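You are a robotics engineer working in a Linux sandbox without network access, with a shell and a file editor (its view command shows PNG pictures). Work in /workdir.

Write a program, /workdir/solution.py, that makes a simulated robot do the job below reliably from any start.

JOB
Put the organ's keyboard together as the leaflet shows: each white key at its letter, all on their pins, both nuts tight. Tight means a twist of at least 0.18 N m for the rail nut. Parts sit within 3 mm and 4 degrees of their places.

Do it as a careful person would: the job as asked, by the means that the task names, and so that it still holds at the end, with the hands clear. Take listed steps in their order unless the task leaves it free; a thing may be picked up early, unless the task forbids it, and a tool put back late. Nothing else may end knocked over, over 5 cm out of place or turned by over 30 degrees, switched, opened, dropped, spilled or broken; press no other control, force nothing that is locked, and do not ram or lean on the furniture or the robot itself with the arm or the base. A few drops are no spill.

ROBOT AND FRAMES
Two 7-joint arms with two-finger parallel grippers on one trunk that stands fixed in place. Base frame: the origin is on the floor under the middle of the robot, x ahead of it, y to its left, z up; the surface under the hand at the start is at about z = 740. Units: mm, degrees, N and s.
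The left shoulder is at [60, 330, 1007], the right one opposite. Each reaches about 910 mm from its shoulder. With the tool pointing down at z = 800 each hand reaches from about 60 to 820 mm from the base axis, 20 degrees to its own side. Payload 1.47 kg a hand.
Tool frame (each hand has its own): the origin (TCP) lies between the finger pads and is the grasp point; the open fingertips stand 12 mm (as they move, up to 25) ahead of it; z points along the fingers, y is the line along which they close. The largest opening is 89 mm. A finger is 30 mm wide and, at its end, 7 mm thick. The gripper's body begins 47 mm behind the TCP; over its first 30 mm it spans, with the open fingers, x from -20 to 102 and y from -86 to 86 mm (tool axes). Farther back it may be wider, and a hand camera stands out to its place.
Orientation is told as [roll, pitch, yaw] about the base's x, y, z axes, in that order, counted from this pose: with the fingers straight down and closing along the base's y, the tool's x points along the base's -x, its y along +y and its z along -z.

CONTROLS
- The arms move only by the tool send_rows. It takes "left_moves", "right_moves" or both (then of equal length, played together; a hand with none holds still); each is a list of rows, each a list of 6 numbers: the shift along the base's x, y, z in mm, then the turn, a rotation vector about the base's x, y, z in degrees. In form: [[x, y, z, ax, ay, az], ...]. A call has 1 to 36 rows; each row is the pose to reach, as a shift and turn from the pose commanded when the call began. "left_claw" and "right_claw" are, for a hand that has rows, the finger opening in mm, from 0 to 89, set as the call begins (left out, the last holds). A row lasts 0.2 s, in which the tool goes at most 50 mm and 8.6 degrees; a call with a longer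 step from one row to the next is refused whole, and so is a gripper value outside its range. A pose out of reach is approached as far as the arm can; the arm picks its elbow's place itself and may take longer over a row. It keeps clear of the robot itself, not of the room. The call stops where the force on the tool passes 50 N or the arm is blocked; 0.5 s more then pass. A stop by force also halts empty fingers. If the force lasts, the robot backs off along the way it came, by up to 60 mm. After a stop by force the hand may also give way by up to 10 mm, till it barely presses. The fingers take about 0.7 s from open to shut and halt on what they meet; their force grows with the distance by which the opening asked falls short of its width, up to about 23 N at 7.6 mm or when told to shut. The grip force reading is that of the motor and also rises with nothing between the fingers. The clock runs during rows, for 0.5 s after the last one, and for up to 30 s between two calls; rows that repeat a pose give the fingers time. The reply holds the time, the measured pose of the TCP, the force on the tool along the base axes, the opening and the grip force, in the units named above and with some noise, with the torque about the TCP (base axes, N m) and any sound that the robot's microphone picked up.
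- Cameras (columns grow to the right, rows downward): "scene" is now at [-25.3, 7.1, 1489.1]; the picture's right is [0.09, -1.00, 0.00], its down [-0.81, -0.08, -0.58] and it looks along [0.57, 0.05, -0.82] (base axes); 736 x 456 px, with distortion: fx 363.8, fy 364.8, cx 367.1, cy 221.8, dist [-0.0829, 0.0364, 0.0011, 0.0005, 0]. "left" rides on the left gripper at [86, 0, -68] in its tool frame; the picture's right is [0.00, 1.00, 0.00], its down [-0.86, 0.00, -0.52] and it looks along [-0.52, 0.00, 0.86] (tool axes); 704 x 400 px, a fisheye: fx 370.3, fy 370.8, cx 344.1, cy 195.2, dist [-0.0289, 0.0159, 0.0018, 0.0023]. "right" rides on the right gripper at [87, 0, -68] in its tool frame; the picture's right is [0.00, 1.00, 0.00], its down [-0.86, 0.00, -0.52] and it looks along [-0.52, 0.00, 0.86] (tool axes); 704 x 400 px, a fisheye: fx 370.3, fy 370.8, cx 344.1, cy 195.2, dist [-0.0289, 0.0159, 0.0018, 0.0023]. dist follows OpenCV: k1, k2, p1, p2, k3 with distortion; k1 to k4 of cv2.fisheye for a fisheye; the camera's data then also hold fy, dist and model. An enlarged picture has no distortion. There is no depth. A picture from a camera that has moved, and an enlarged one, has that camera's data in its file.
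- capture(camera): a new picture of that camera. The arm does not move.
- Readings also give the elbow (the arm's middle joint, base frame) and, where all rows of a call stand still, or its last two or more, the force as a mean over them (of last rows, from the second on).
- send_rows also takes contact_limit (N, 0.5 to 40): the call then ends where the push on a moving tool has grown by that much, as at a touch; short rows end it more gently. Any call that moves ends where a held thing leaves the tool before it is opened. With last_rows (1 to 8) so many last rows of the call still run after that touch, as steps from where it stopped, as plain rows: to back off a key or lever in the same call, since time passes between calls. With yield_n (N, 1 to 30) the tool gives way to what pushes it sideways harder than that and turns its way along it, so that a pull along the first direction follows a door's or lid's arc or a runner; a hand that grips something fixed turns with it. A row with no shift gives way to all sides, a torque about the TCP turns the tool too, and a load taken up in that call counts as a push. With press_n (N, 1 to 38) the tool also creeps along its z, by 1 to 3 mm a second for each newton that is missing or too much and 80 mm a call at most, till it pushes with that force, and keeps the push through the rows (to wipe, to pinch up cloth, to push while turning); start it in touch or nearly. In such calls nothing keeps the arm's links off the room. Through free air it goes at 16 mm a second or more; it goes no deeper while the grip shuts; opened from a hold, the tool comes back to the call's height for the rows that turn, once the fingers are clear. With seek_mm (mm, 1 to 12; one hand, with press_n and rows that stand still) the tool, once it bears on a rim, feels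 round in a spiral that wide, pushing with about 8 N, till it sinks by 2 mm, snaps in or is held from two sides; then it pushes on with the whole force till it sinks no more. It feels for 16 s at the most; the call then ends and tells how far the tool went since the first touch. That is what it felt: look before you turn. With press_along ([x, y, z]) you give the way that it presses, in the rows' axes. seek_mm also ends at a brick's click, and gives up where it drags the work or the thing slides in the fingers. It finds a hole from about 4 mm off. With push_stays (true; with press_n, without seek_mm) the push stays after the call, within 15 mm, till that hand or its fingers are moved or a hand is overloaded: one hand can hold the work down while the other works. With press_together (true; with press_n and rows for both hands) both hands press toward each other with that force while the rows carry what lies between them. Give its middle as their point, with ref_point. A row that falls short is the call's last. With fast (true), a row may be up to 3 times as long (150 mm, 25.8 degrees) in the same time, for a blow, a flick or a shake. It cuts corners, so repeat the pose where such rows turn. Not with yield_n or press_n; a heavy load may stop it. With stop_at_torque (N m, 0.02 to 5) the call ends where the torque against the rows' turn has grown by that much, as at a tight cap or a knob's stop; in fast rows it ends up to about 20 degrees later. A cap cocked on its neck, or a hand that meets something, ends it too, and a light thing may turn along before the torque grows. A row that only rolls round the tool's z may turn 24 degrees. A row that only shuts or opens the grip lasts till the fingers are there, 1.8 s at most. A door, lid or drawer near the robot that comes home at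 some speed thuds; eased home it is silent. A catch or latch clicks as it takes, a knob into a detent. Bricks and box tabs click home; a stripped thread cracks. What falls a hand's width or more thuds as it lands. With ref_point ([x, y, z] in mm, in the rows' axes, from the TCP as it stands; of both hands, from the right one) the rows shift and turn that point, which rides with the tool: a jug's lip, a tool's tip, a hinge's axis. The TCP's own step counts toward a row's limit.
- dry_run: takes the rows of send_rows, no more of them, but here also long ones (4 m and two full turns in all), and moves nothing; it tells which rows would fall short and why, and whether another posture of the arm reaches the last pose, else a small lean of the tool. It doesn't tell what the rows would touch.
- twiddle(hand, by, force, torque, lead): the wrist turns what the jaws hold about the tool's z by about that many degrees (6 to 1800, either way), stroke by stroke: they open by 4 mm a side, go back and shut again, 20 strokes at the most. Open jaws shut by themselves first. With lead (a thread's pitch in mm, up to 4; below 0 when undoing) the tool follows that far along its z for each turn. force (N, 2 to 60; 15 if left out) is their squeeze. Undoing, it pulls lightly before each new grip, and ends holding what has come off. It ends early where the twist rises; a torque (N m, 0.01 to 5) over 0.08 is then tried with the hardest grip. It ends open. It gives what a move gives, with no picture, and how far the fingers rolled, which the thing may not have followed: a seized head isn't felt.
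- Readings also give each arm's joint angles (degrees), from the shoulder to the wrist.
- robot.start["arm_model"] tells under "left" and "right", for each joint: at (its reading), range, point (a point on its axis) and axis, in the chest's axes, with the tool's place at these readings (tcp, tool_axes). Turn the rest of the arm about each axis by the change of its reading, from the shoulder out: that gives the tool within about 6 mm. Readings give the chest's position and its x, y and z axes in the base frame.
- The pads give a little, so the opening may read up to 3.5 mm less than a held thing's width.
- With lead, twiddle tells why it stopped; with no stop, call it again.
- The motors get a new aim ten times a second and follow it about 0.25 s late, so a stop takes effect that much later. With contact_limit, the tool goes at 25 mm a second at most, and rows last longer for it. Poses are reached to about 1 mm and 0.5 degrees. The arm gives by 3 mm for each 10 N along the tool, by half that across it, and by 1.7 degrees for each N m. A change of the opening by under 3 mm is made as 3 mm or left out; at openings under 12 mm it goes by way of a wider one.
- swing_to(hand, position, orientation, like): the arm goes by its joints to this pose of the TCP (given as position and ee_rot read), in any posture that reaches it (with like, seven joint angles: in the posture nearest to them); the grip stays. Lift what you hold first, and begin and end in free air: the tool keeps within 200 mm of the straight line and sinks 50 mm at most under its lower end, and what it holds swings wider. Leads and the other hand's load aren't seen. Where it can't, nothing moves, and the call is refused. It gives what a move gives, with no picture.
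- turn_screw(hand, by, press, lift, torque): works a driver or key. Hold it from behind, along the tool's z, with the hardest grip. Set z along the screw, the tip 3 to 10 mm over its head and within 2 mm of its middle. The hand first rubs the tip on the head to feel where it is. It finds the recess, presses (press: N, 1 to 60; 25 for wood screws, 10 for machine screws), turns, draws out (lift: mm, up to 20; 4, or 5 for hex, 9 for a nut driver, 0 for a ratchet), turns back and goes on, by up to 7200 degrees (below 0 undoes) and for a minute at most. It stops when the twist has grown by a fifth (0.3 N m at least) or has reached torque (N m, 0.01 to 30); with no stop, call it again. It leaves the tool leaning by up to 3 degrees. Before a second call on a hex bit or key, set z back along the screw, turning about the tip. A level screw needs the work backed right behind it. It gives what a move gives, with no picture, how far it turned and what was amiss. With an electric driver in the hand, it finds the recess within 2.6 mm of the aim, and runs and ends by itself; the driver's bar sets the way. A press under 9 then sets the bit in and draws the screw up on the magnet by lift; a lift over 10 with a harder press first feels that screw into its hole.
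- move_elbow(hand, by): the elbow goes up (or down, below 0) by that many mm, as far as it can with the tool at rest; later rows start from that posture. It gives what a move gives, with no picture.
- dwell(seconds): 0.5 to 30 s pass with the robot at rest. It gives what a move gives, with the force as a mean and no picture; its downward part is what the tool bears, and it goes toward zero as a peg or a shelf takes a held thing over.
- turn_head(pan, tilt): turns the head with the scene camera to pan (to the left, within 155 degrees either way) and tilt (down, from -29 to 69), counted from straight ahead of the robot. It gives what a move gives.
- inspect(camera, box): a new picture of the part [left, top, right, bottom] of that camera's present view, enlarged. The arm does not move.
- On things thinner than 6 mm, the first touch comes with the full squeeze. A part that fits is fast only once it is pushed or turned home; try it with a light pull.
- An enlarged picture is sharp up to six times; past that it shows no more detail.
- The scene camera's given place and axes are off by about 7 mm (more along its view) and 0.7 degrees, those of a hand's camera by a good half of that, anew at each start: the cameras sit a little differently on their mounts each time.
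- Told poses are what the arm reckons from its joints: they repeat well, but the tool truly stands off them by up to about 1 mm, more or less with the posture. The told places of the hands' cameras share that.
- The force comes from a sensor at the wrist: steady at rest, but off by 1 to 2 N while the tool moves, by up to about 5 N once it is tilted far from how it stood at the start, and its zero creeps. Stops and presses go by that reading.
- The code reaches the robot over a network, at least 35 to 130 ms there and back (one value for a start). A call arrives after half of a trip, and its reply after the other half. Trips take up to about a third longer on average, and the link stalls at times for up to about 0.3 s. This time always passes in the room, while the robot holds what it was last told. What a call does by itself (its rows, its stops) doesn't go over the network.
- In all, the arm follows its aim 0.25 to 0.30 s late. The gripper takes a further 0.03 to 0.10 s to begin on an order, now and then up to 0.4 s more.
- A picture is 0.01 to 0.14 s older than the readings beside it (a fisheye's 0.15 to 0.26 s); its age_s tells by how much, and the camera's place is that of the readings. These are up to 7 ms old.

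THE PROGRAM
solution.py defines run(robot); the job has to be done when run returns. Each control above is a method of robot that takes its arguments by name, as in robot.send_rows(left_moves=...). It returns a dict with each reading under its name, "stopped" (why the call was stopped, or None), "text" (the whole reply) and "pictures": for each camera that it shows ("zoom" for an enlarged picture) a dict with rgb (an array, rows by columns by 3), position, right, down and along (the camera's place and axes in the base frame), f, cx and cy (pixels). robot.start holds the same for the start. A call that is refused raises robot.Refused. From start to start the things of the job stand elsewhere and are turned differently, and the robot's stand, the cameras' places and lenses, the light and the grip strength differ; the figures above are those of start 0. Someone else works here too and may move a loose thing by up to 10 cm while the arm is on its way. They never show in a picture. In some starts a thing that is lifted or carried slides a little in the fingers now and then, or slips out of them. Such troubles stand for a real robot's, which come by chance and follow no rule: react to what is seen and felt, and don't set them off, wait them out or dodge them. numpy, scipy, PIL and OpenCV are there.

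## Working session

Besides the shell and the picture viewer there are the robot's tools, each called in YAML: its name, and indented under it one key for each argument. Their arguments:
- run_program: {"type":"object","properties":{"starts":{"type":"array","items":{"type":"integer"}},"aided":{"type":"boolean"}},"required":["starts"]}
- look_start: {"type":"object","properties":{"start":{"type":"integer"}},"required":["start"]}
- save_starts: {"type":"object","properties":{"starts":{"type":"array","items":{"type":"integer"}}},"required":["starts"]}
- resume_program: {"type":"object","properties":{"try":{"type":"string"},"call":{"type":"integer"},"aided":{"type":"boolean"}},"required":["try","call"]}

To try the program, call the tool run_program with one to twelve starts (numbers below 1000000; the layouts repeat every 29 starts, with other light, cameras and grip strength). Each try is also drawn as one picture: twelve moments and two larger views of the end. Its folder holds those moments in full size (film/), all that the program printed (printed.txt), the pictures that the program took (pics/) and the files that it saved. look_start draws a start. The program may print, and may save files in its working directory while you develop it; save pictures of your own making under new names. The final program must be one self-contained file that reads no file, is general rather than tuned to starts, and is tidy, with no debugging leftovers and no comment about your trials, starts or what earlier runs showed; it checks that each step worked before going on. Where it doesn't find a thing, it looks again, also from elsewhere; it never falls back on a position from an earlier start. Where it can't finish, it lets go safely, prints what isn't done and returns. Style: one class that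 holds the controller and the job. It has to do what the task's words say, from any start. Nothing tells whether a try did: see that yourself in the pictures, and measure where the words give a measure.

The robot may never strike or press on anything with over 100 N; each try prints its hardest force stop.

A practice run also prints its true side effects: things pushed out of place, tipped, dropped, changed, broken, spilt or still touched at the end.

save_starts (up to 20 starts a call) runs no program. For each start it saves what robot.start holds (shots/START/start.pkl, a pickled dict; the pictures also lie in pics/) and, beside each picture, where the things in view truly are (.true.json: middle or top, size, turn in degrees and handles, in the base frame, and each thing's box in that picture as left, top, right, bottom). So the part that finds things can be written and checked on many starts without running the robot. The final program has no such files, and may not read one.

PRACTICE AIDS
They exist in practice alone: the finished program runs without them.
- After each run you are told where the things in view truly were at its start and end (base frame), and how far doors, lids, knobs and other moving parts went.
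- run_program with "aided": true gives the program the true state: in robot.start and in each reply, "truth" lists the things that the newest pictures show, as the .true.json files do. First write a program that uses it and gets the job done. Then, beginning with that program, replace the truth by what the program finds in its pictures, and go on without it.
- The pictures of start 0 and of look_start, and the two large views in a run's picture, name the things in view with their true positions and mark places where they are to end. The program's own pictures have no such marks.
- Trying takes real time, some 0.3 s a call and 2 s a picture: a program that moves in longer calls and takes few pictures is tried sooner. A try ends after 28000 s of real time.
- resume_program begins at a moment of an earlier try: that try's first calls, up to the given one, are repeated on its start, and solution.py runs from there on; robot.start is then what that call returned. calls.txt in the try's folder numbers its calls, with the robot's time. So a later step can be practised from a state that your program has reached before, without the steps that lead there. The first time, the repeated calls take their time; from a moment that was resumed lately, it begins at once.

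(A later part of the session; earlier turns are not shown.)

```bash
cd /workdir; cat src/e_plan.py; sed -n 1,330p src/f_job.py
```

```text
# ---------------------------------------------------------------- grips and seats

LOOK_OPENING, LOOK_HEIGHT = 50, 70
NUT_OPENING = 34
PITCHES = (0, 8, -8, 16, -16, 25, -25, 35, -35, 45, -45, 55, -55)


def side_frame(name, side):
    """Axes in a part's frame with z out of one of its sides, which are counted in quarter turns from its top."""
    return frame((0, 0, 10.5), (0, 90 * side, 0)) if name == 'nut' else frame(turn=(90 * side, 0, 0))


def sides_up(part):
    """The sides of a part that the fingers can come from, the most level first."""
    ups = [(part.pose @ side_frame(part.name, side))[2, 2] for side in range(4)]
    return [side for side in np.argsort(ups)[::-1].tolist() if ups[side] >= min(0.55, max(ups))]


def lying(name, side):
    """A part's pose on a level with one side up and its middle over the origin."""
    turned = inverse(side_frame(name, side))
    corners = carry(turned, KINDS[name].shape.corners)
    return shifted(turned, -corners.min(0) - np.ptp(corners, axis=0) * (0.5, 0.5, 0))


def lies_on_something(part):
    on_table = carry(lying(part.name, sides_up(part)[0]), KINDS[part.name].shape.middle)
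    return centre_of(part)[2] > TABLE + on_table[2] + 5


def make_grip(name, side, hold, pitch, yaw):
    """Fingers across a part at hold, coming from one side and leaning by pitch along it; pose is the tool's."""
    facing, lean = side_frame(name, side) @ flat(hold, yaw=yaw), np.sin(np.radians(pitch))
    solids = [carry(inverse(facing), solid) for solid in KINDS[name].shape.solids]
    corners = np.concatenate([each for each in solids if each[:, 0].min() < 14 and each[:, 0].max() > -14])
    flanks = corners[:, 1].min(), corners[:, 1].max()
    top = min(corners[abs(corners[:, 1] - flank) < 1, 2].max() for flank in flanks)
    depth = min((12 if side else 8) + 10 * abs(lean), top - corners[:, 2].min() - 2.5)
    anchor = (8 if name == 'nut' and side % 2 else 14) * lean
    width = flanks[1] - flanks[0]
    pose = (facing @ flat(0, np.mean(flanks), top - depth + (15 - abs(anchor)) * abs(lean))
            @ frame(turn=(0, pitch, 0)) @ DOWN @ frame((anchor, 0, -tips_ahead(width))))
    return Record(pose=pose, side=side, hold=hold, pitch=pitch, width=width,
                  cost=abs(pitch) + 0.2 * abs(hold - KINDS[name].holds[0]))


@functools.lru_cache(maxsize=None)
def grips_for(name, side):
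    """All grips on one side of a kind of part, the steadiest first."""
    yaws = range(0, 360, 90 if name == 'nut' and side % 2 else 180)
    grips = [make_grip(name, side, *choice) for choice in itertools.product(KINDS[name].holds, PITCHES, yaws)]
    return sorted(grips, key=lambda grip: grip.cost)


def spins_for(name, side, step=30):
    """The turns about the upright by which a grip stays the same grip."""
    return range(0, 180, step) if name == 'nut' and side % 2 == 0 else STILL


def drawn_back(tool, distance):
    """The pose as nearly above as the fingers can go while they stay on both sides of a part."""
    return shifted(tool, distance * unit((0, 0, 1) - tool[2, 1] * tool[:3, 1]))


def taking_over(giver, name, grip):
    """The other hand's grip on a toppled bar, a quarter turn nearer to its top than the giver's; or None.

    The two hands lean by 45 degrees, each from its own side, and both cameras point away from the robot.
    """
    facing = grip[:3, 1] * (1 if giver == 'left' else -1)
    side = max(range(4), key=lambda each: side_frame(name, each)[:3, 2] @ facing)
    for other in grips_for(name, side) if side != 2 and abs(grip[0, 2]) < 0.35 else ():
        stagger = other.pose[0, 3] - grip[0, 3]
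        between_bodies = abs(stagger) + 70 * grip[0, 2] * np.sign(stagger)
        if other.pitch == 0 and other.pose[0, 0] * grip[0, 0] > 0 and min(abs(stagger), between_bodies) > 54:
            return other
    return None


@functools.lru_cache(maxsize=None)
def turnings(name, side):
    """The hands and grips that get a toppled part a quarter turn nearer to upright.

    A bar is handed over; a nut is taken with the tool leaning one way and set down with it leaning the other.
    """
    def turns(hand, grip):
        if name == 'nut':
            return abs(grip.pitch) == 55 and (side == 2 or grip.pose[2, 2] < -0.5)
        return taking_over(hand, name, grip.pose) is not None

    return [Record(hand=hand, grip=grip, pose=None, cost=0)
            for grip, hand in itertools.product(grips_for(name, side), SHOULDERS) if turns(hand, grip)]


def seats_in_order():
    """The leaflet's steps: what goes where on the bed.

    A part is let down from entry above its seat, and may be let go once all of it is below engaged.
    Probes are the points on its top that a fingertip checks; bias keeps a key off its neighbour.
    """
    def seat(label, name, pose, entry, engaged, probes=(), turns=1, bias=flat()):
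        return Record(label=label, name=name, entry=entry, engaged=engaged, bias=bias, part=None, done=False,
                      poses=[pose @ flat(yaw=360 * k / turns) for k in range(turns)],
                      probes=[pose @ frame(point) for point in probes])

    seats = [seat(f'key {name}', name, flat(0, pin, FELT), 30, 16.5,
                  [(-140, KINDS[name].shape.centres[0][1], 18.4), (-45, 0, 18.4)],
                  bias=flat() if name == 'C' else flat(y=-0.4, yaw=0.25))
             for name, (pin, _) in WHITE_KEYS.items()]
    seats += [seat(f'black key {number}', 'black', flat(0, pin, FELT), 32, 16.5, [(-90, 0, 28.9), (-45, 0, 28.9)])
              for number, pin in enumerate(BLACK_PINS, 1)]
    seats += [seat('front strip', 'strip', flat(-168.95, 0, 12, 90), 33, 20, [(75, 4, 22), (-75, 4, 22)], 2),
              seat('hold-down rail', 'rail', flat(STUD_X, 0, POST_TOP, 90), 37, 23, [(75, 0, 11.7), (-75, 0, 11.7)], 2)]
    return seats + [seat(f'{side} nut', 'nut', flat(STUD_X, y, THREAD_TOP), 18.5, 8.5, turns=12)
                    for side, y in (('left', STUD_Y), ('right', -STUD_Y))]


def misplaced(name, pose, place):
    """How far each end of a part is from where it would be at a place."""
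    shape = KINDS[name].shape
    ends = [(0, 0, 0), (0, 0, 16)] if name == 'nut' else shape.middle + np.outer((0.5, -0.5), (shape.size[0], 0, 0))
    return carry(pose, ends) - carry(place, ends)


def gap(shape, pose, room):
    """The free distance between a shape and the table, the walls and the room's points with their margins."""
    corners = carry(pose, shape.corners)
    low, high = corners.min(0), corners.max(0)
    free = min(low[2] - TABLE, low[1] - room.walls[0][1], *(room.walls[1] - high[:2]), 30)
    near = room.points[((room.points[:, :3] > low - 40) & (room.points[:, :3] < high + 40)).all(1)]
    return (distances(near[:, :3], shape, pose) - near[:, 3]).min(initial=free)


def free_places(name, side, near, room):
    """Poses of a part with one side up on the bare table in front of the robot, the nearest first."""
    shape, pose = KINDS[name].shape, lying(name, side)
    half = carry(pose, shape.corners).max(0)[:2]
    for x, y in sorted(itertools.product(span(340, 620, 40), around(360, 40)), key=lambda at: np.hypot(*(at - near))):
        nearby = room.points[np.hypot(*(room.points[:, :2] - (x, y)).T) < half[0] + 50, :3]
        for yaw in range(0, 360, 30):
            place = flat(x, y, TABLE, yaw)
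            if (carry(place @ pose, shape.corners)[:, 0].min() > room.walls[0][0] + 60
                    and not (abs(carry(inverse(place), nearby)[:, :2]) < half + 25).all(1).any()):
                yield place @ pose


# ---------------------------------------------------------------- the controller and the job

class KeyboardAssembler:
    HEAD_POSES = ((0, 53), (16, 48), (-16, 48))
    TIGHT = 0.22
    ATTEMPTS = 16

    def __init__(self, robot):
        self.robot = robot
        self.reading = robot.start
        self.lenses = robot.start['pictures']
        self.aim = {hand: self.tool(hand) for hand in SHOULDERS}
        self.mount = {camera: np.eye(4) for camera in ('scene', *SHOULDERS)}
        self.table = self.bed = self.leaflet = self.held = None
        self.clutter = np.zeros((0, 3))
        self.seats = seats_in_order()
        self.loose, self.lost, self.failed = [], [], []
        self.leads, self.scans = self.look_around(), 0

    # ---- moving

    def tool(self, hand):
        turn = Rotation.from_euler('xyz', self.reading[f'{hand}_ee_rot'], degrees=True)
        return frame(self.reading[f'{hand}_position'], turn.as_rotvec(degrees=True)) @ DOWN

    def width(self, hand):
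        return self.reading[f'{hand}_gripper_width']

    def send(self, hand, poses, opening=None, **options):
        """Plays poses as rows; returns why the robot stopped, or None."""
        claw = {} if opening is None else {f'{hand}_claw': float(opening)}
        for first in range(0, len(poses), 36):
            batch = poses[first:first + 36]
            rows = [step_between(self.aim[hand], pose).tolist() for pose in batch]
            self.reading = self.robot.send_rows(**{f'{hand}_moves': rows}, **claw, **options)
            stopped, claw = self.reading['stopped'], {}
            distance, angle = apart(self.tool(hand), batch[-1])
            self.aim[hand] = self.tool(hand) if stopped or distance > 3 or angle > 1.5 else batch[-1]
            if stopped:
                break
        if stopped and self.held:
            self.reading = self.robot.dwell(seconds=0.5)
        self.check_held()
        return stopped

    def move(self, hand, poses, opening=None):
        """A move through free air, which has to arrive."""
        stopped = self.send(hand, poses + poses[-1:], opening)
        distance, angle = apart(self.tool(hand), poses[-1])
        if stopped or distance > 5 or angle > 3:
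            self.failed.append((hand, poses[-1]))
            raise Trouble(f'the {hand} hand did not arrive: {stopped or "it fell short"}')

    def straight(self, hand, target, stride=40):
        self.move(hand, glide(hand, self.aim[hand], target, stride))

    def feel(self, hand, target, limit):
        """Goes slowly to a pose until something pushes back; returns the distance left."""
        self.send(hand, glide(hand, self.aim[hand], target, 2.5) + [target], contact_limit=limit)
        return apart(self.tool(hand), target)[0]

    def rise(self, hand, height):
        """Goes straight up to a height above the table, unless the hand is higher."""
        if (short := TABLE + height - self.aim[hand][2, 3]) > 1:
            self.send(hand, glide(hand, self.aim[hand], raised(self.aim[hand], short), 15))

    def set_fingers(self, hand, opening):
        self.send(hand, [self.aim[hand]], opening)
        return self.width(hand)

    def swing(self, hand, tool):
        """Goes to a pose by the joints, into the plain posture with the elbow on top."""
        mirror = 1 if hand == 'right' else -1
        x, y, _ = tool[:3, 3] - SHOULDERS[hand]
        like = [mirror * np.degrees(np.arctan2(y, x)), -40, 0, 105, 0, 80, mirror * twist_of(hand, tool)]
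        turn = Rotation.from_matrix((tool @ DOWN)[:3, :3]).as_euler('xyz', degrees=True)
        self.reading = self.robot.swing_to(hand=hand, position=tool[:3, 3].tolist(), orientation=turn.tolist(),
                                           like=[float(angle) for angle in like])
        self.aim[hand] = self.tool(hand)
        self.check_held()

    def parked(self, hand):
        return apart(self.aim[hand], resting(hand))[0] < 10

    def park(self, hand):
        """Takes a hand up and out of the way of the other hand and of the head camera."""
        if not self.parked(hand):
            self.rise(hand, 115)
            x, _, z = self.aim[hand][:3, 3]
            clear = shifted(self.aim[hand], (-np.clip(x - 550, 0, 150), 0, max(0, TABLE + 200 - z)))
            self.send(hand, glide(hand, self.aim[hand], clear))
            self.swing(hand, resting(hand))

    def set_out(self, hand, target):
        """Clears the way for a hand and sets its posture; a drifted elbow would wind up the shoulder."""
        if not self.held or self.held.hand == hand:
            self.park(OTHER[hand])
        if self.parked(hand):
            via = 0.75 * target[:3, 3] + 0.25 * resting(hand)[:3, 3]
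            via[2] = max(via[2], TABLE + 220)
            self.swing(hand, tool_pose(hand, via, DOWN[:3, 2], twist_of(hand, target)))
        elif apart(self.aim[hand], target)[0] > 100:
            if abs(self.reading[f'{hand}_joint angles'][2]) > 18:
                self.reading = self.robot.move_elbow(hand=hand, by=150)
            if abs(self.reading[f'{hand}_joint angles'][2]) > 40:
                self.rise(hand, 130)
                self.swing(hand, self.aim[hand])

    def travel(self, hand, target, opening=None):
        """Goes to a pose by a way that keeps the hand and its load clear of everything known."""
        self.set_out(hand, target)
        start, room = self.aim[hand], self.room()
        fingers = gripper(round(max(opening or 0, self.width(hand))))
        load = self.held if self.held and self.held.hand == hand else None

        def clearance(tool):
            free = gap(KINDS[load.name].shape, tool @ inverse(load.grip), room) if load else 30
            return min(free, gap(fingers, tool, room), MOST_STRETCH + 1 - stretch_of(hand, tool))

        wanted, best = min(8, clearance(start), clearance(target)) - 0.5, None
        lowest = 0 if apart(start, target)[0] < 200 else 105
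        for level, pull in itertools.product((lowest, 115, 135, 170, 240, 320), (0, 70, 160, 260)):
            ends = [raised(pose, max(0, TABLE + level - pose[2, 3])) for pose in (start, target)]
            pulled = [shifted(pose, (-np.clip(pose[0, 3] - 330, 0, pull), 0, 0)) for pose in ends]
            stops = [start, ends[0], *pulled, ends[1], target]
            legs = [(a, b) for a, b in zip(stops, stops[1:]) if max(apart(a, b)) > 0.01]
            if any(abs(twist_of(hand, b)) > 168 for _, b in legs):
                continue
            free = wanted
            for pose in itertools.chain.from_iterable(glide(hand, a, b, 14) for a, b in legs):
                free = min(free, clearance(pose))
                if best and free <= best[0]:
                    break
            if best is None or free > best[0]:
                best = free, legs
            if free >= wanted:
                break
        if best is None or best[0] < min(wanted, 0.5):
            self.failed.append((hand, target))
            raise Trouble(f'the {hand} hand has no free way')
        poses = [pose for a, b in best[1] for pose in glide(hand, a, b, 30 if load else 45) + [b]]
        self.move(hand, poses or [target], opening)

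    def settle(self, place):
        """Brings the held part to a place as exactly as the joints' friction lets it."""
        hand = self.held.hand
        aim = target = place @ self.held.grip
        for _ in range(5):
            self.straight(hand, aim)
            error = misplaced(self.held.name, self.held_pose(), place)
            if abs(error[:, :2]).max() < 0.45 and abs(error[:, 2]).max() < 1.2:
                return
            step = 0.7 * step_between(self.tool(hand), target)
            aim = frame(aim[:3, 3] + step[:3], step[3:]) @ frame(-aim[:3, 3]) @ aim

    # ---- what is known of the room

    def things(self, without=()):
        """The organ, the leaflet and the parts, each as (shape, pose)."""
        parts = [seat.part for seat in self.seats if seat.part] + self.loose
        return [(BED, self.bed), (LEAFLET, self.leaflet),
                *solids_of(part for part in parts if all(part is not other for other in without))]

    def room(self, without=()):
        """Points on everything in the way, each with the margin to keep from it."""
        clouds = [(top_side(shape, pose), 4 if shape is LEAFLET else 0.5) for shape, pose in self.things(without)]
        points = [np.c_[cloud, np.full(len(cloud), margin)] for cloud, margin in [*clouds, (self.clutter, 8)]]
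        return Record(points=np.concatenate(points), walls=(self.table[0] - 20, self.table[1] + 20))

    def missing(self):
        """The names of the parts that are still needed and whose place is not known."""
        needed = Counter(seat.name for seat in self.seats if not seat.part)
        return list((needed - Counter(part.name for part in self.loose)).elements())

    def forget(self, part):
        self.loose = [other for other in self.loose if other is not part]
        for seat in self.seats:
            if seat.part is part:
                seat.part = None

    def lose(self, part):
        """Notes that a part has to be looked for round the place where it was last."""
        self.forget(part)
        self.lost.append(centre_of(part))

    def held_pose(self):
        return self.tool(self.held.hand) @ inverse(self.held.grip)

    def unhold(self):
        part, self.held = Record(name=self.held.name, pose=self.held_pose()), None
        return part

    def check_held(self):
        if self.held and self.width(self.held.hand) < self.held.width - 4:
            part = self.unhold()
            self.lose(part)
            self.leads = self.look_around()
            raise Trouble(f'the {part.name} part slipped out of the fingers')

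    # ---- looking

    def picture(self, camera, box):
        shot = self.robot.inspect(camera=camera, box=[float(side) for side in box])['pictures']['zoom']
        view = make_view(shot, [(gripper(round(self.width(hand))), self.tool(hand)) for hand in SHOULDERS])
        view.pose = (view.pose if camera == 'scene' else self.tool(camera) @ HAND_CAMERA) @ self.mount[camera]
        return view

    def overview(self, pan, tilt):
        """The table from the head camera, stitched from enlarged pictures."""
        for hand in SHOULDERS:
            self.park(hand)
        self.reading = self.robot.turn_head(pan=pan, tilt=tilt)
        boxes = [(0, 0, 736, 456)] + [(x, y, x + 246, y + 152) for y in (75, 210) for x in (10, 245, 480)]
        return stitch([self.picture('scene', box) for box in boxes], 1100)

    def close_up(self, hand, points):
        """A hand camera's picture that holds as much of the points as it can."""
        lens = self.lenses[hand]
        local = carry(inverse(self.tool(hand) @ HAND_CAMERA), points)
        slopes = (local[:, :2] / np.maximum(local[:, 2:], 10)).clip(-1.2, 1.2)
        middle = ((slopes.min(0) + slopes.max(0)) / 2).clip(-0.5, 0.5)
        half = np.clip(max(np.ptp(slopes, axis=0).max() * 0.55, 90 / np.median(local[:, 2])), 0.4, 0.95)
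        rays = middle + [(-half, 0), (half, 0), (0, 0)]
        radius = np.linalg.norm(rays, axis=1, keepdims=True) + 1e-9
        pixels = lens['f'] * np.arctan(radius) * rays / radius + (lens['cx'], lens['cy'])
        row = np.clip((pixels[:, 1].min() + pixels[:, 1].max()) / 2, 8, 392)
        return self.picture(hand, (max(pixels[0, 0], 0), row - 8, min(pixels[1, 0], 704), row + 8))

    def get_bearings(self):
        """Finds table, organ and leaflet, calibrates the three cameras on the organ, and finds the parts."""
        for pan, tilt in self.HEAD_POSES:
            view = self.overview(pan, tilt)
            try:
                seen = find_bed(view)
                self.table, self.leaflet = find_table(view), find_leaflet(view, seen)
                break
            except Trouble as trouble:
                print(f'{trouble}; looking again')
        else:
            raise Trouble('organ and leaflet were not found')
        self.bed = flat(*seen[:2, 3], TABLE, yaw_of(seen))
        self.bed = flat(*np.mean([self.calibrate(hand) for hand in SHOULDERS], axis=0))
        self.mount['scene'] = inverse(view.pose) @ self.bed @ inverse(seen) @ view.pose
        view.pose = view.pose @ self.mount['scene']
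        self.table, self.leaflet = find_table(view), find_leaflet(view, self.bed)
        self.loose, self.clutter = find_parts(view, self.missing(), self.things(), self.table)

    def calibrate(self, hand):
        """Finds how a hand's camera sits from views all round the organ; returns the organ's x, y, z and yaw."""
        sightings, room, blockers = [], self.room(), self.things()[1:]
        offsets = around(28, 2), around(28, 2), around(12, 4), STILL, STILL, around(1.5, 1.5)
        for twist, height in ((-135, 150), (-45, 150), (45, 150), (135, 150), (90, 190), (0, 190), (-90, 190)):
            tool = tool_pose(hand, carry(self.bed, (-85, 0, height)), DOWN[:3, 2], twist) @ frame((30, 0, 0))
            while stretch_of(hand, tool) > 625 or gap(gripper(89), tool, room) < 20:
                tool = tool_pose(hand, tool[:3, 3] + 10 * unit(SHOULDERS[hand] - tool[:3, 3]), DOWN[:3, 2], twist)
            self.travel(hand, tool, 89)
            view = self.close_up(hand, carry(self.bed, BED.corners))
            pose = search([view], BED, self.bed, blockers, offsets)
            found = fit([view], BED, pose, blockers, (10, 10, 10, 2, 2, 2), (10, 8, 6, 4, 3, 2, 2))
            if found.support > 0.45:
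                sightings.append((view.pose, inverse(view.pose) @ found.pose))
            if len(sightings) == 4:
                break
        if len(sightings) < 3:
            raise Trouble(f'the {hand} camera does not make out the organ')

        def misfit(x):
            errors = [step_between(camera @ frame(x[:3], x[3:6]) @ seen, flat(*x[6:])) / np.repeat((0.6, 0.15), 3)
                      for camera, seen in sightings]
            return np.concatenate([*errors, x[:6] / np.repeat((8, 1), 3), [(x[8] - TABLE) / 0.3]])

        x = optimize.least_squares(misfit, np.r_[np.zeros(6), self.bed[:3, 3], yaw_of(self.bed)], loss='soft_l1').x
        self.mount[hand] = frame(x[:3], x[3:6])
        return x[6:]

    def sight(self, hand, part):
        """Measures a loose part and its neighbours with the hand camera above it, and makes sure of its kind."""
        view = self.close_up(hand, carry(part.pose, KINDS[part.name].shape.corners * 1.1))
        blockers = self.things([part])
        if stands_on_table(part.pose):
            whites = [seat.name for seat in self.seats if seat.name in WHITE_KEYS and not seat.part]
            found = match(view, whites if part.name in whites else [part.name], middle_of(part.name, part.pose),
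                          blockers, (9, 9, 15 if part.name == 'nut' else 3))[0]
        else:
            found = refit([view], part, blockers)
        if found.support < 0.45 or letter_shows(view, found.name, found.pose, blockers) is False:
            self.lose(part)
            raise Trouble(f'the {part.name} part does not lie as it was seen')
        for other in self.loose:
            if other.name == found.name != part.name:
                other.name = part.name
        part.name, part.pose = found.name, found.pose
        for other in self.loose:
            if other is not part and stands_on_table(other.pose) and near_each_other(part, other):
                seen = match(view, [other.name], middle_of(other.name, other.pose), self.things([other]), (3, 6, 1.5))[0]
                if seen.support > 0.6 and seen.seen > 50:
                    other.pose = seen.pose

    def look_down_on(self, centre):
        """Four pictures from a hand camera above a point of the table, from other places each time."""
        self.scans += 1
        hand = min(SHOULDERS, key=lambda each: np.linalg.norm(SHOULDERS[each] - centre))
        outward, room = unit((centre - SHOULDERS[hand]) * (1, 1, 0)), self.room()
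        tool = tool_pose(hand, centre + (0, 0, 200), unit(0.45 * outward - (0, 0, 1)), 0)
        tool = shifted(tool, centre + (0, 0, 300 + 15 * (self.scans % 3)) - (tool @ HAND_CAMERA)[:3, 3])
        tools = [shifted(tool, carry(flat(yaw=yaw + 30 * self.scans), 45 * outward)) for yaw in range(0, 360, 90)]
        for _ in range(40):
            if all(reaches(hand, tool) and gap(gripper(89), tool, room) > 15 for tool in tools):
                break
            tools = [shifted(tool, 10 * unit((400, 0, TABLE) - centre)) for tool in tools]
        views = []
        for tool in tools:
            self.travel(hand, tool, 89)
            views.append(self.picture(hand, (75, 187, 613, 203)))
        return views

    def scan(self, centre):
        """Finds the parts round a point of the table afresh, however they lie."""
        centre = np.r_[np.clip(centre[:2], self.table[0] + 60, self.table[1] - 60), TABLE]
        views = self.look_down_on(centre)
        for part in self.loose:
            if np.linalg.norm(centre_of(part) - centre) < SCAN_REACH:
                found = refit(views, part, self.things([part]))
                if found.support > 0.55:
                    part.pose = found.pose
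                elif found.support < 0.4 and found.seen > len(KINDS[part.name].shape.points):
                    self.forget(part)
        points = relief(views, centre)
```

```bash
cd /workdir; sed -n 331,830p src/f_job.py
```

```text
        while self.missing() and (found := find_stray(views, self.missing(), points, self.things(), self.table)):
            self.loose.append(found)
            self.clutter = self.clutter[distances(self.clutter, KINDS[found.name].shape, found.pose) > 75]

    def look_around(self):
        """Leads to the missing parts: places to scan, each with the part that the head camera takes to be there."""
        for pan, tilt in self.HEAD_POSES:
            view = self.overview(pan, tilt)
            parts, self.clutter = find_parts(view, self.missing(), self.things(), self.table)
            places = [carry(self.bed, BED.middle)]
            yield from ((centre_of(part), part) for part in parts)
            for patch in odd_patches(view, self.things(), self.table):
                if len(places) < 6 and np.linalg.norm(places - patch.mean(0), axis=1).min() > 100:
                    places.append(patch.mean(0))
            yield from ((place, None) for place in places)

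    def account_for_parts(self):
        """Scans where parts were lost, and follows the leads as long as any part is missing."""
        while self.lost:
            self.scan(self.lost.pop())
        while self.missing() and (lead := next(self.leads, None)):
            place, part = lead
            self.scan(place)
            if part and part.name in self.missing():
                self.loose.append(part)

    def bed_in(self, view):
        """The organ's pose as this very picture shows it, so that the arm's and the camera's errors cancel."""
        blockers = self.things()[1:] + ([(KINDS[self.held.name].shape, self.held_pose())] if self.held else [])
        offsets = around(3, 0.6), around(3, 0.6), around(2, 1), STILL, STILL, STILL
        pose = search([view], BED, self.bed, blockers, offsets)
        return fit([view], BED, pose, blockers, np.repeat((1.5, 0.2), 3), (5, 4, 3, 2, 2), self.bed).pose

    def measure_held(self, also=np.zeros((0, 3))):
        """Finds how the part lies in the fingers: it tips between the pads easily, and slides along them seldom."""
        held, expected, blockers = self.held, self.held_pose(), self.things()
        pads = carry(held.grip, (0, 0, tips_ahead(held.width) - 4))
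        shape = Record(**{**vars(KINDS[held.name].shape), 'middle': pads})
        view = self.close_up(held.hand, np.r_[carry(expected, shape.corners), also])
        axes = [0, 1, 2, 3, 4, 5] if abs(held.grip[1, 1]) > 0.7 else [0, 2, 1, 3, 5, 4]
        found = fit([view], shape, expected, blockers, np.take((0.5, 0.5, 0.25, 0.3, 0.5, 0.4), axes), (5, 4, 3, 2, 2))
        for reach, rise, tip in ((1, 0.5, 6), (4, 2, 4), (9, 5, 8), (24, 9, 21)):
            if found.support < 0.78:
                offsets = (around(reach, 1 + reach / 40), around(0.6, 0.6), around(rise, 1 + rise / 20),
                           STILL, around(tip, 0.4 + tip / 20), STILL)
                pose = search([view], shape, expected, blockers, [offsets[axis] for axis in axes])
                leeway = np.take((reach / 2, 0.5, rise / 2, 0.3, 1.5, 0.4), axes)
                slid = fit([view], shape, pose, blockers, leeway, (4, 3, 2, 2))
                slid.support -= 0.025 * np.sqrt(reach)
                found = max(found, slid, key=lambda each: each.support)
        held.measured = found.support > 0.35
        if not held.measured:
            raise Trouble(f'the {held.name} part does not lie in the fingers as it should')
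        held.grip = inverse(found.pose) @ self.tool(held.hand)
        return view

    # ---- planning

    def strain(self, hand, tool):
        """A cost for poses near the arm's limits, and for those like one that has failed."""
        steps = [step_between(tool, pose) for other, pose in self.failed if other == hand]
        alike = sum(np.hypot(*step[:2]) < 15 and np.linalg.norm(step[3:]) < 10 for step in steps)
        beyond = abs(twist_of(hand, tool)) - 135, stretch_of(hand, tool) - 610, 3 * (20 - bend_of(hand, tool))
        return np.maximum(beyond, 0).sum() / 3 + 25 * alike

    def approach(self, hand, part, grip, room, turn=0):
        """The tool pose and the opening to take a part with a grip, or None. A turn skews the fingers to a bar."""
        pivot = side_frame(part.name, grip.side) @ flat(grip.hold)
        tool = part.pose @ pivot @ flat(yaw=turn) @ inverse(pivot) @ grip.pose
        look, skew = drawn_back(tool, LOOK_HEIGHT), 0 if part.name == 'nut' else turn
        lean = np.degrees(np.arccos(np.clip(-tool[2, 2], -1, 1)))
        if lean > 62 or not (reaches(hand, tool) and reaches(hand, look)) or gap(gripper(LOOK_OPENING), look, room) < 4:
            return None
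        for spare in (25, 35, 45, 55) if skew else (9, 5):
            opening = min(round(grip.width + spare), 89)
            if gap(gripper(opening), tool, room) > 1 and gap(gripper(opening), drawn_back(tool, 20), room) > 1:
                cost = grip.cost + 8 * (spare == 5) + abs(skew) + max(0, lean - abs(grip.pitch)) / 2
                return Record(hand=hand, part=part, grip=grip, tool=tool, opening=opening, seat_pose=None,
                              cost=cost + self.strain(hand, tool))
        return None

    @staticmethod
    def release_height(seat, hand, grip, width, place, room, spare):
        """How far above its place a part must be let go for the fingers to stay clear, or None."""
        tool, fingers = place @ grip, gripper(round(width + 4.5))
        if not (reaches(hand, tool, spare) and reaches(hand, raised(tool, seat.entry + 20), spare)):
            return None
        heights = span(0, min(seat.engaged - 3, 17), 1)
        lowest = bisect.bisect(heights, False, key=lambda height: gap(fingers, raised(tool, height), room) > 0.6)
        return heights[lowest] if lowest < len(heights) else None

    def ways(self, name, side):
        """The hands and grips that get a part with this side up to its seat, or else nearer to upright."""
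        if side:
            return turnings(name, side)
        seat = next(seat for seat in self.seats if seat.name == name and not seat.part)
        room, ways = self.room(self.loose), []
        for hand, grip in itertools.product(SHOULDERS, grips_for(name, 0)):
            options = []
            for pose in seat.poses if abs(grip.pitch) <= 25 and grip.cost <= 38 else ():
                height = self.release_height(seat, hand, grip.pose, grip.width, self.bed @ pose, room, 10)
                if height is not None:
                    cost = height + self.strain(hand, self.bed @ pose @ grip.pose)
                    options.append(Record(hand=hand, grip=grip, pose=pose, cost=cost))
            ways += sorted(options, key=lambda way: way.cost)[:1]
        return sorted(ways, key=lambda way: way.cost + way.grip.cost)

    def direct_plan(self, part, ways, room):
        """The cheapest way to take a part by one of the ways that get it on, or None."""
        best = None
        for way in ways:
            if best and way.cost + way.grip.cost >= best.cost:
                break
            for spin in spins_for(part.name, way.grip.side):
                if plan := self.approach(way.hand, part, way.grip, room, spin):
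                    plan.cost, plan.seat_pose = plan.cost + way.cost, way.pose
                    best = plan if best is None or plan.cost < best.cost else best
        return best

    def fetch_plan(self, part, side, room, others):
        """The cheapest way to take a part at all; a skew grip turns a bar on the table as the fingers close."""
        shape, best = KINDS[part.name].shape, None
        skews = () if part.name == 'nut' or lies_on_something(part) else (15, -15, 30, -30, 45, -45)
        turns = *spins_for(part.name, side, 10), *skews
        for grip, turn, hand in itertools.product(grips_for(part.name, side), turns, SHOULDERS):
            swept = np.linspace(0, turn, abs(turn) // 5 + 1)[1:] if skews else ()
            if best and grip.cost + 5 * len(swept) >= best.cost:
                continue
            plan, pivot = self.approach(hand, part, grip, room, turn), side_frame(part.name, side) @ flat(grip.hold)
            if plan and (best is None or plan.cost < best.cost) and all(
                    gap(shape, raised(part.pose @ pivot @ flat(yaw=yaw) @ inverse(pivot), 3), others) > 2
                    for yaw in swept):
                best = plan
        return best

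    def plan(self, parts, hands=tuple(SHOULDERS)):
        """The best way to take one of the parts, or None. The hands named are preferred."""
        room, ways = self.room(), functools.lru_cache(self.ways)
        choices = [(part, side) for part in parts for side in sides_up(part)]
        plans = []
        for (part, side), hand in itertools.product(choices, SHOULDERS):
            if plan := self.direct_plan(part, [way for way in ways(part.name, side) if way.hand == hand], room):
                plan.cost += 30 * (hand not in hands) + 30 * bool(side)
                plans.append(plan)
        if all(plan.cost > 110 for plan in plans):
            for part, side in choices:
                if plan := self.fetch_plan(part, side, room, self.room([part])):
                    plan.cost += 110
                    plans.append(plan)
        return min(plans, key=lambda plan: plan.cost, default=None)

    def resting_place(self, side):
        """A free place for the held part with this side up, if possible one from which it gets on; or None.

        The pose is as far above the table as the fingers need.
        """
        held, room = self.held, self.room()
        fingers, tool = gripper(round(held.width + 12)), lying(held.name, side) @ held.grip
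        drop = max(0, 1 - carry(tool, fingers.corners)[:, 2].min())
        if drop > 7:
            return None
        ways, options = self.ways(held.name, side), []
        for place in free_places(held.name, side, np.array([470, SHOULDERS[held.hand][1] / 3]), room):
            tool = raised(place, drop) @ held.grip
            if (reaches(held.hand, raised(tool, LOOK_HEIGHT)) and self.strain(held.hand, tool) == 0
                    and gap(fingers, raised(tool, 5), room) > 4):
                plan = self.direct_plan(Record(name=held.name, pose=place), ways, room)
                options.append((plan.cost - ways[0].cost - ways[0].grip.cost if plan else 999, raised(place, drop)))
                if options[-1][0] < 12 or len(options) > 60:
                    break
        return min(options, key=lambda option: option[0])[1] if options else None

    def fingertip_plan(self, spots, room):
        """The hand and tool pose that put the closed fingers' lowest edge on one of the spots."""
        plans = []
        for spot, hand, yaw, pitch in itertools.product(spots, SHOULDERS, (0, 180), PITCHES):
            tool = (spot @ flat(yaw=yaw) @ frame(turn=(0, pitch, 0)) @ DOWN
                    @ frame((15 * np.sign(pitch), 0, -tips_ahead(0))))
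            if reaches(hand, tool) and reaches(hand, raised(tool, 35)):
                cost = abs(pitch) + sum(apart(self.aim[hand], tool)) / 10 + self.strain(hand, tool)
                plans.append(Record(hand=hand, tool=tool, cost=cost))
        for plan in sorted(plans, key=lambda each: each.cost):
            if gap(gripper(0), raised(plan.tool, 4), room) > 1.5:
                return plan
        raise Trouble('no fingertip can get there')

    # ---- handling one part

    def grasp(self, hand, name, grip, tool):
        """Feels its way to a tool pose and closes the fingers on a part."""
        opening = self.width(hand)
        if self.feel(hand, tool, 5) > 3:
            self.failed.append((hand, tool))
            raise Trouble(f'a finger landed on something by the {name} part')
        width = self.set_fingers(hand, 0)
        if abs(width - grip.width) > 2.2:
            self.failed.append((hand, tool))
            self.set_fingers(hand, opening)
            raise Trouble(f'the fingers closed to {width} mm, not on the {name} part')
        self.held = Record(name=name, hand=hand, grip=grip.pose, side=grip.side, width=width, measured=False)

    def pick_up(self, parts):
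        """Takes one of the parts and lifts it clear; returns the plan it followed."""
        plan, looked = self.plan(parts), []
        while plan and plan.hand not in looked:
            looked.append(plan.hand)
            parts, name = [plan.part], plan.part.name
            self.travel(plan.hand, drawn_back(plan.tool, LOOK_HEIGHT), LOOK_OPENING)
            self.sight(plan.hand, plan.part)
            if plan.part.name != name:
                raise Trouble(f'the key taken for {name} is {plan.part.name}')
            plan = self.plan(parts, [plan.hand])
        if plan is None:
            self.drag(parts[0])
            raise Trouble(f'no hand could get round the {parts[0].name} part')
        self.travel(plan.hand, drawn_back(plan.tool, 40), plan.opening)
        self.forget(plan.part)
        try:
            self.grasp(plan.hand, plan.part.name, plan.grip, plan.tool)
        except Trouble:
            self.lose(plan.part)
            raise
        self.send(plan.hand, glide(plan.hand, self.aim[plan.hand], drawn_back(plan.tool, 42), 10))
        self.measure_held()
        return plan

    def drag(self, part):
        """Draws a part that the fingers cannot get round into the open, with a fingertip on its top."""
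        shape, others = KINDS[part.name].shape, self.room([part])
        top = top_side(shape, part.pose)
        top = top[np.hypot(*(top - centre_of(part))[:, :2].T) < 15]
        spot = *centre_of(part)[:2], top[:, 2].max()
        plan = self.fingertip_plan([flat(*spot, yaw) for yaw in range(0, 180, 45)], self.room())
        homeward = unit((450, 0, spot[2]) - np.array(spot))

        def merit(shift):
            gaps = [min(gap(shape, shifted(part.pose, u * shift + (0, 0, 3)), others),
                        gap(gripper(0), shifted(plan.tool, u * shift), others)) for u in span(0.1, 1, 0.1)]
            moved = Record(name=part.name, pose=shifted(part.pose, shift))
            freed = min(gaps) > 0 and self.fetch_plan(moved, sides_up(part)[0], others, others) is not None
            return np.minimum(gaps, 3).mean() + 3 * freed + (shift @ homeward - np.linalg.norm(shift)) / 200

        shifts = [carry(flat(yaw=yaw), (length, 0, 0)) for length in (45, 100) for yaw in range(0, 360, 20)]
        shift = max((each for each in shifts if reaches(plan.hand, shifted(plan.tool, each), 2)), key=merit)
        self.travel(plan.hand, raised(plan.tool, 30), 0)
        self.lose(part)
        self.feel(plan.hand, raised(plan.tool, -6), 3)
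        start = self.aim[plan.hand]
        self.send(plan.hand, glide(plan.hand, start, shifted(start, shift), 3), press_n=5, press_along=[0, 0, -1])

    def hand_over(self, grip):
        """The other hand takes the held bar with a grip on its next side."""
        name, giver, taker = self.held.name, self.held.hand, OTHER[self.held.hand]
        shape, room = KINDS[name].shape, self.room()
        turned = frame(turn=(-45 if taker == 'left' else 45, 0, 0)) @ flat(yaw=180) @ DOWN @ inverse(grip.pose)
        places = [shifted(turned, (x, y, TABLE + z) - carry(turned, shape.middle))
                  for z in (85, 110, 150) for x in (480, 440) for y in (0, 50, -50)]
        place = min(places, key=lambda each: sum(
            self.strain(hand, each @ pose) + 10 * max(0, 15 - gap(gripper(50), each @ pose, room))
            for hand, pose in ((giver, self.held.grip), (taker, grip.pose))) + 10 * max(0, 15 - gap(shape, each, room)))
        self.travel(giver, place @ self.held.grip)
        self.measure_held()
        if (grip := taking_over(giver, name, self.held.grip)) is None:
            return
        tool, back = self.held_pose() @ grip.pose, frame((0, 0, -75))
        self.travel(taker, tool @ back, grip.width + 14)
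        try:
            self.straight(taker, tool @ frame((0, 0, -35)), stride=15)
            self.grasp(taker, name, grip, tool)
            self.set_fingers(giver, self.width(giver) + 14)
        finally:
            empty = giver if self.held and self.held.hand == taker else taker
            self.straight(empty, self.aim[empty] @ back, stride=15)
        self.measure_held()

    def let_go(self, rise):
        """Opens the fingers a little and draws them up; returns the part as it was left."""
        hand, part = self.held.hand, self.unhold()
        self.set_fingers(hand, self.width(hand) + 4.5)
        self.send(hand, glide(hand, self.aim[hand], raised(self.aim[hand], rise), 12))
        return part

    def put_down(self):
        """Lays the held part on a free spot of the table, as nearly upright as the grip allows."""
        side, place = next(((side, place) for side in (0, 1, 3, 2) if (place := self.resting_place(side)) is not None),
                           (None, None))
        if place is None:
            raise Trouble(f'there is no room to put the {self.held.name} part down')
        held = self.held
        self.travel(held.hand, raised(place, 42) @ held.grip)
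        if held.measured:
            self.measure_held()
            self.travel(held.hand, raised(place, 42) @ held.grip)
        left = self.feel(held.hand, raised(place, -1.5) @ held.grip, 2.5)
        if left > 7 and held.measured:
            self.clutter = np.r_[self.clutter, ring(carry(place, KINDS[held.name].shape.skin[:, :3])[:, :2], TABLE + left)]
            raise Trouble(f'something lies where the {held.name} part was to be put down')
        part = self.let_go(45)
        if held.measured and side == held.side == 0:
            part.pose = flat(*part.pose[:2, 3], TABLE, yaw_of(part.pose))
            self.loose.append(part)
        else:
            self.lose(part)

    # ---- seating a part

    def line_up(self, seat, pose):
        """Holds the part above its seat; returns the organ's pose as seen from there, and the height to let go at."""
        held, hover = self.held, self.bed @ raised(pose, seat.entry + 14)
        for _ in range(3):
            self.travel(held.hand, hover @ held.grip)
            view = self.measure_held(carry(self.bed, BED.corners))
            height = self.release_height(seat, held.hand, held.grip, held.width, self.bed @ pose, self.room(), 0)
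            if height is not None and abs(misplaced(held.name, self.held_pose(), hover)).max() < 4:
                return self.bed_in(view), height
            if height is None:
                break
        raise Trouble(f'the {held.name} part has slid too far in the fingers')

    def slide_on(self, place, entry, height):
        """Lets the held part down over its pins or studs; a first touch is only the rim of a hole."""
        self.settle(raised(place, entry))
        target, left = raised(self.aim[self.held.hand], height - entry), np.inf
        for limit in (3, 6, 6, 6):
            before, left = left, self.feel(self.held.hand, target, limit)
            if left < 1.5 or left > before - 1:
                break

    def slot_in(self, place, height):
        """Works the strip into its slots: one end first, then along to that slot's back, then the other end."""
        hand, grip = self.held.hand, self.held.grip
        sign = -1 if grip[0, 3] > 0 else 1

        def pose(inward, across, up, tilt, swing):
            return nudged(place, np.array([-sign * inward, across, up, 0, sign * tilt, swing]), np.array([110 * sign, 0, 0]))

        wiggle, low = np.sin(np.arange(25) * np.pi / 4), max(height, 15)
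        poses = [pose(4, 1.3 * wave, up, 3, 0) for wave, up in zip(wiggle, np.linspace(25, low, 25))]
        poses += [pose(inward, 0, low, 3, 0) for inward in np.linspace(4, -1.2, 6)]
        poses += [pose(-1.2, 0, low, tilt, 0.34 * wave) for wave, tilt in zip(wiggle, np.linspace(3, 0, 25))]
        self.settle(raised(poses[0], 3))
        self.send(hand, [each @ grip for each in poses + [pose(0, 0, height, 0, 0)] * 2], contact_limit=20)

    def put_on(self, seat, pose):
        """Lets the held part down on its seat, and lets go once it is seen to be well on its way."""
        hand, name = self.held.hand, self.held.name
        for nudge in ((0, 0), (-1, 0.6), (1, -0.6), (-1, -0.6), (1, 0.6)):
            bed, height = self.line_up(seat, pose)
            if name == 'strip':
                self.slot_in(bed @ pose @ flat(*nudge), height)
            else:
                self.slide_on(bed @ pose @ seat.bias @ flat(*nudge), seat.entry, height)
            self.measure_held()
            if misplaced(name, self.held_pose(), bed @ pose)[:, 2].max() < seat.engaged:
                seat.part = Record(name=name, pose=self.bed @ pose)
                self.let_go(45)
                return
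            self.straight(hand, raised(self.aim[hand], 25), stride=8)
        raise Trouble(f'the {seat.label} does not slide down')

    def height_at(self, spot):
        """Feels with a fingertip how far above a spot the surface is; a part that hangs is helped down gently."""
        plan = self.fingertip_plan([spot], self.room())
        self.travel(plan.hand, raised(plan.tool, 30), 0)
        for limit in (3, 7):
            self.feel(plan.hand, raised(plan.tool, -6), limit)
            if (height := self.tool(plan.hand)[2, 3] - plan.tool[2, 3]) < 2.5:
                break
        self.straight(plan.hand, raised(plan.tool, 30), stride=15)
        return height

    def check_seated(self, seat):
        if any(abs(self.height_at(self.bed @ probe)) > 2.8 for probe in seat.probes):
            self.lose(seat.part)
            raise Trouble(f'the {seat.label} does not sit right')

    # ---- the nuts

    def stroke_plan(self, nut):
        """The hand, grip and sweep for turning a nut in strokes; the tool leans if the stud is far off."""
        room, best = self.room([nut]), None
        for sweep, grip, spin, hand in itertools.product((120, 90, 60), grips_for('nut', 0), spins_for('nut', 0),
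                                                         SHOULDERS):
            cost, start = grip.cost + (120 - sweep) / 3, flat(yaw=spin) @ grip.pose
            if best and cost >= best.cost or abs(grip.pitch) > 25:
                continue
            tools = [raised(nut.pose, rise) @ flat(yaw=-turn) @ start for turn in span(0, sweep, 15) for rise in (0, -7)]
            twists = [twist_of(hand, tool) for tool in tools]
            cost += max(self.strain(hand, tool) for tool in tools) + abs(np.mean(twists)) / 50
            if (np.ptp(twists) < 180 and (best is None or cost < best.cost) and reaches(hand, raised(tools[0], 40))
                    and all(reaches(hand, tool) and gap(gripper(NUT_OPENING), tool, room) > 0.5 for tool in tools)):
                best = Record(hand=hand, grip=start, width=grip.width, sweep=sweep, cost=cost)
        if best is None:
            raise Trouble('no hand can turn the nut')
        return best

    def stroke(self, plan, place, sink):
        """Turns a nut by one stroke and goes back open; returns the angle at which it resisted, or None."""
        hand = plan.hand
        turn = [raised(place, -sink * u) @ flat(yaw=-plan.sweep * u) @ plan.grip for u in span(0, 1, 6 / plan.sweep)]
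        stopped = self.send(hand, turn[1:], stop_at_torque=self.TIGHT)
        turned = np.clip(-yaw_of(self.tool(hand) @ inverse(place @ plan.grip)), 1, plan.sweep)
        self.set_fingers(hand, NUT_OPENING)
        self.move(hand, [raised(place, -sink) @ flat(yaw=-angle) @ plan.grip for angle in span(0, turned, 8)[-2::-1]])
        return turned if stopped and 'torque' in stopped else None

    def tighten(self, nut):
        """Runs a nut down in strokes until it resists, twice running, with more than the twist wanted."""
        plan = self.stroke_plan(nut)
        hand, resisted = plan.hand, None
        self.travel(hand, raised(nut.pose @ plan.grip, 40), NUT_OPENING)
        place = self.bed_in(self.close_up(hand, carry(self.bed, BED.corners))) @ inverse(self.bed) @ nut.pose
        thread = THREAD_TOP - RAIL_TOP
        if self.feel(hand, place @ plan.grip, 5) > 3:
            self.failed.append((hand, place @ plan.grip))
            raise Trouble('a finger landed on something by the nut')
        for _ in range(12 * 360 // plan.sweep):
            if abs(self.set_fingers(hand, 0) - plan.width) > 3:
                break
            sink = min(plan.sweep / 360, thread)
            before, resisted = resisted, self.stroke(plan, place, sink)
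            place, thread = raised(place, -sink), thread - sink
            if before and resisted and resisted < 50:
                nut.pose = place
                self.rise(hand, 130)
                return
        self.set_fingers(hand, NUT_OPENING)
        self.lose(nut)
        raise Trouble('the nut does not get tight')

    # ---- the job

    def recover(self):
        """Backs off from whatever went wrong, lays down what is held, and finds what is lost."""
        if self.held or self.lost:
            for hand in SHOULDERS:
                self.rise(hand, 115)
        if self.held:
            self.put_down()
        self.account_for_parts()

    def bring_part(self, seat):
        """Gets a part onto a seat, or a step nearer to it. Parts that lie on others or on the organ go first."""
        parts = [part for part in self.loose if part.name == seat.name]
        for part, pose in itertools.product(parts, seat.poses):
            if (abs(misplaced(seat.name, part.pose, self.bed @ pose)) < (2.5, 2.5, 7 if seat.name == 'nut' else 2.5)).all():
                self.forget(part)
                seat.part = Record(name=seat.name, pose=self.bed @ pose)
                return
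        parts = [part for part in self.loose if lies_on_something(part)] or parts
        if not parts:
            raise Trouble(f'no {seat.name} part is in sight')
        plan = self.pick_up(parts)
        if plan.seat_pose is not None and plan.part.name == seat.name:
            self.put_on(seat, plan.seat_pose)
            return
        if plan.grip.side and plan.part.name != 'nut' and (grip := taking_over(plan.hand, plan.part.name, self.held.grip)):
            self.hand_over(grip)
        self.put_down()

    def complete(self, seat):
        self.failed = []
        if not self.missing() or seat.name in self.missing():
            self.leads = self.look_around()
        for _ in range(self.ATTEMPTS):
            try:
                self.recover()
                if not seat.part:
                    self.bring_part(seat)
                if seat.part:
                    self.tighten(seat.part) if seat.name == 'nut' else self.check_seated(seat)
                    seat.done = True
                    return
            except (Trouble, self.robot.Refused) as trouble:
                print(f'{seat.label}: {trouble}')
        raise Trouble(f'the {seat.label} could not be fitted')

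    def withdraw(self):
        """Sets down whatever is still held, right where it is, and takes the hands away."""
        if self.held:
            hand = self.held.hand
            self.feel(hand, raised(self.aim[hand], TABLE + 10 - self.aim[hand][2, 3]), 2.5)
            self.let_go(45)
        for hand in SHOULDERS:
            self.park(hand)

    def run(self):
        try:
            self.get_bearings()
            for seat in self.seats:
                if not seat.done:
                    self.complete(seat)
        except (Trouble, self.robot.Refused) as trouble:
            print(f'Giving up: {trouble}. Not done: {", ".join(seat.label for seat in self.seats if not seat.done)}.')
        with contextlib.suppress(Trouble, self.robot.Refused):
            self.withdraw()


def run(robot):
    KeyboardAssembler(robot).run()
```

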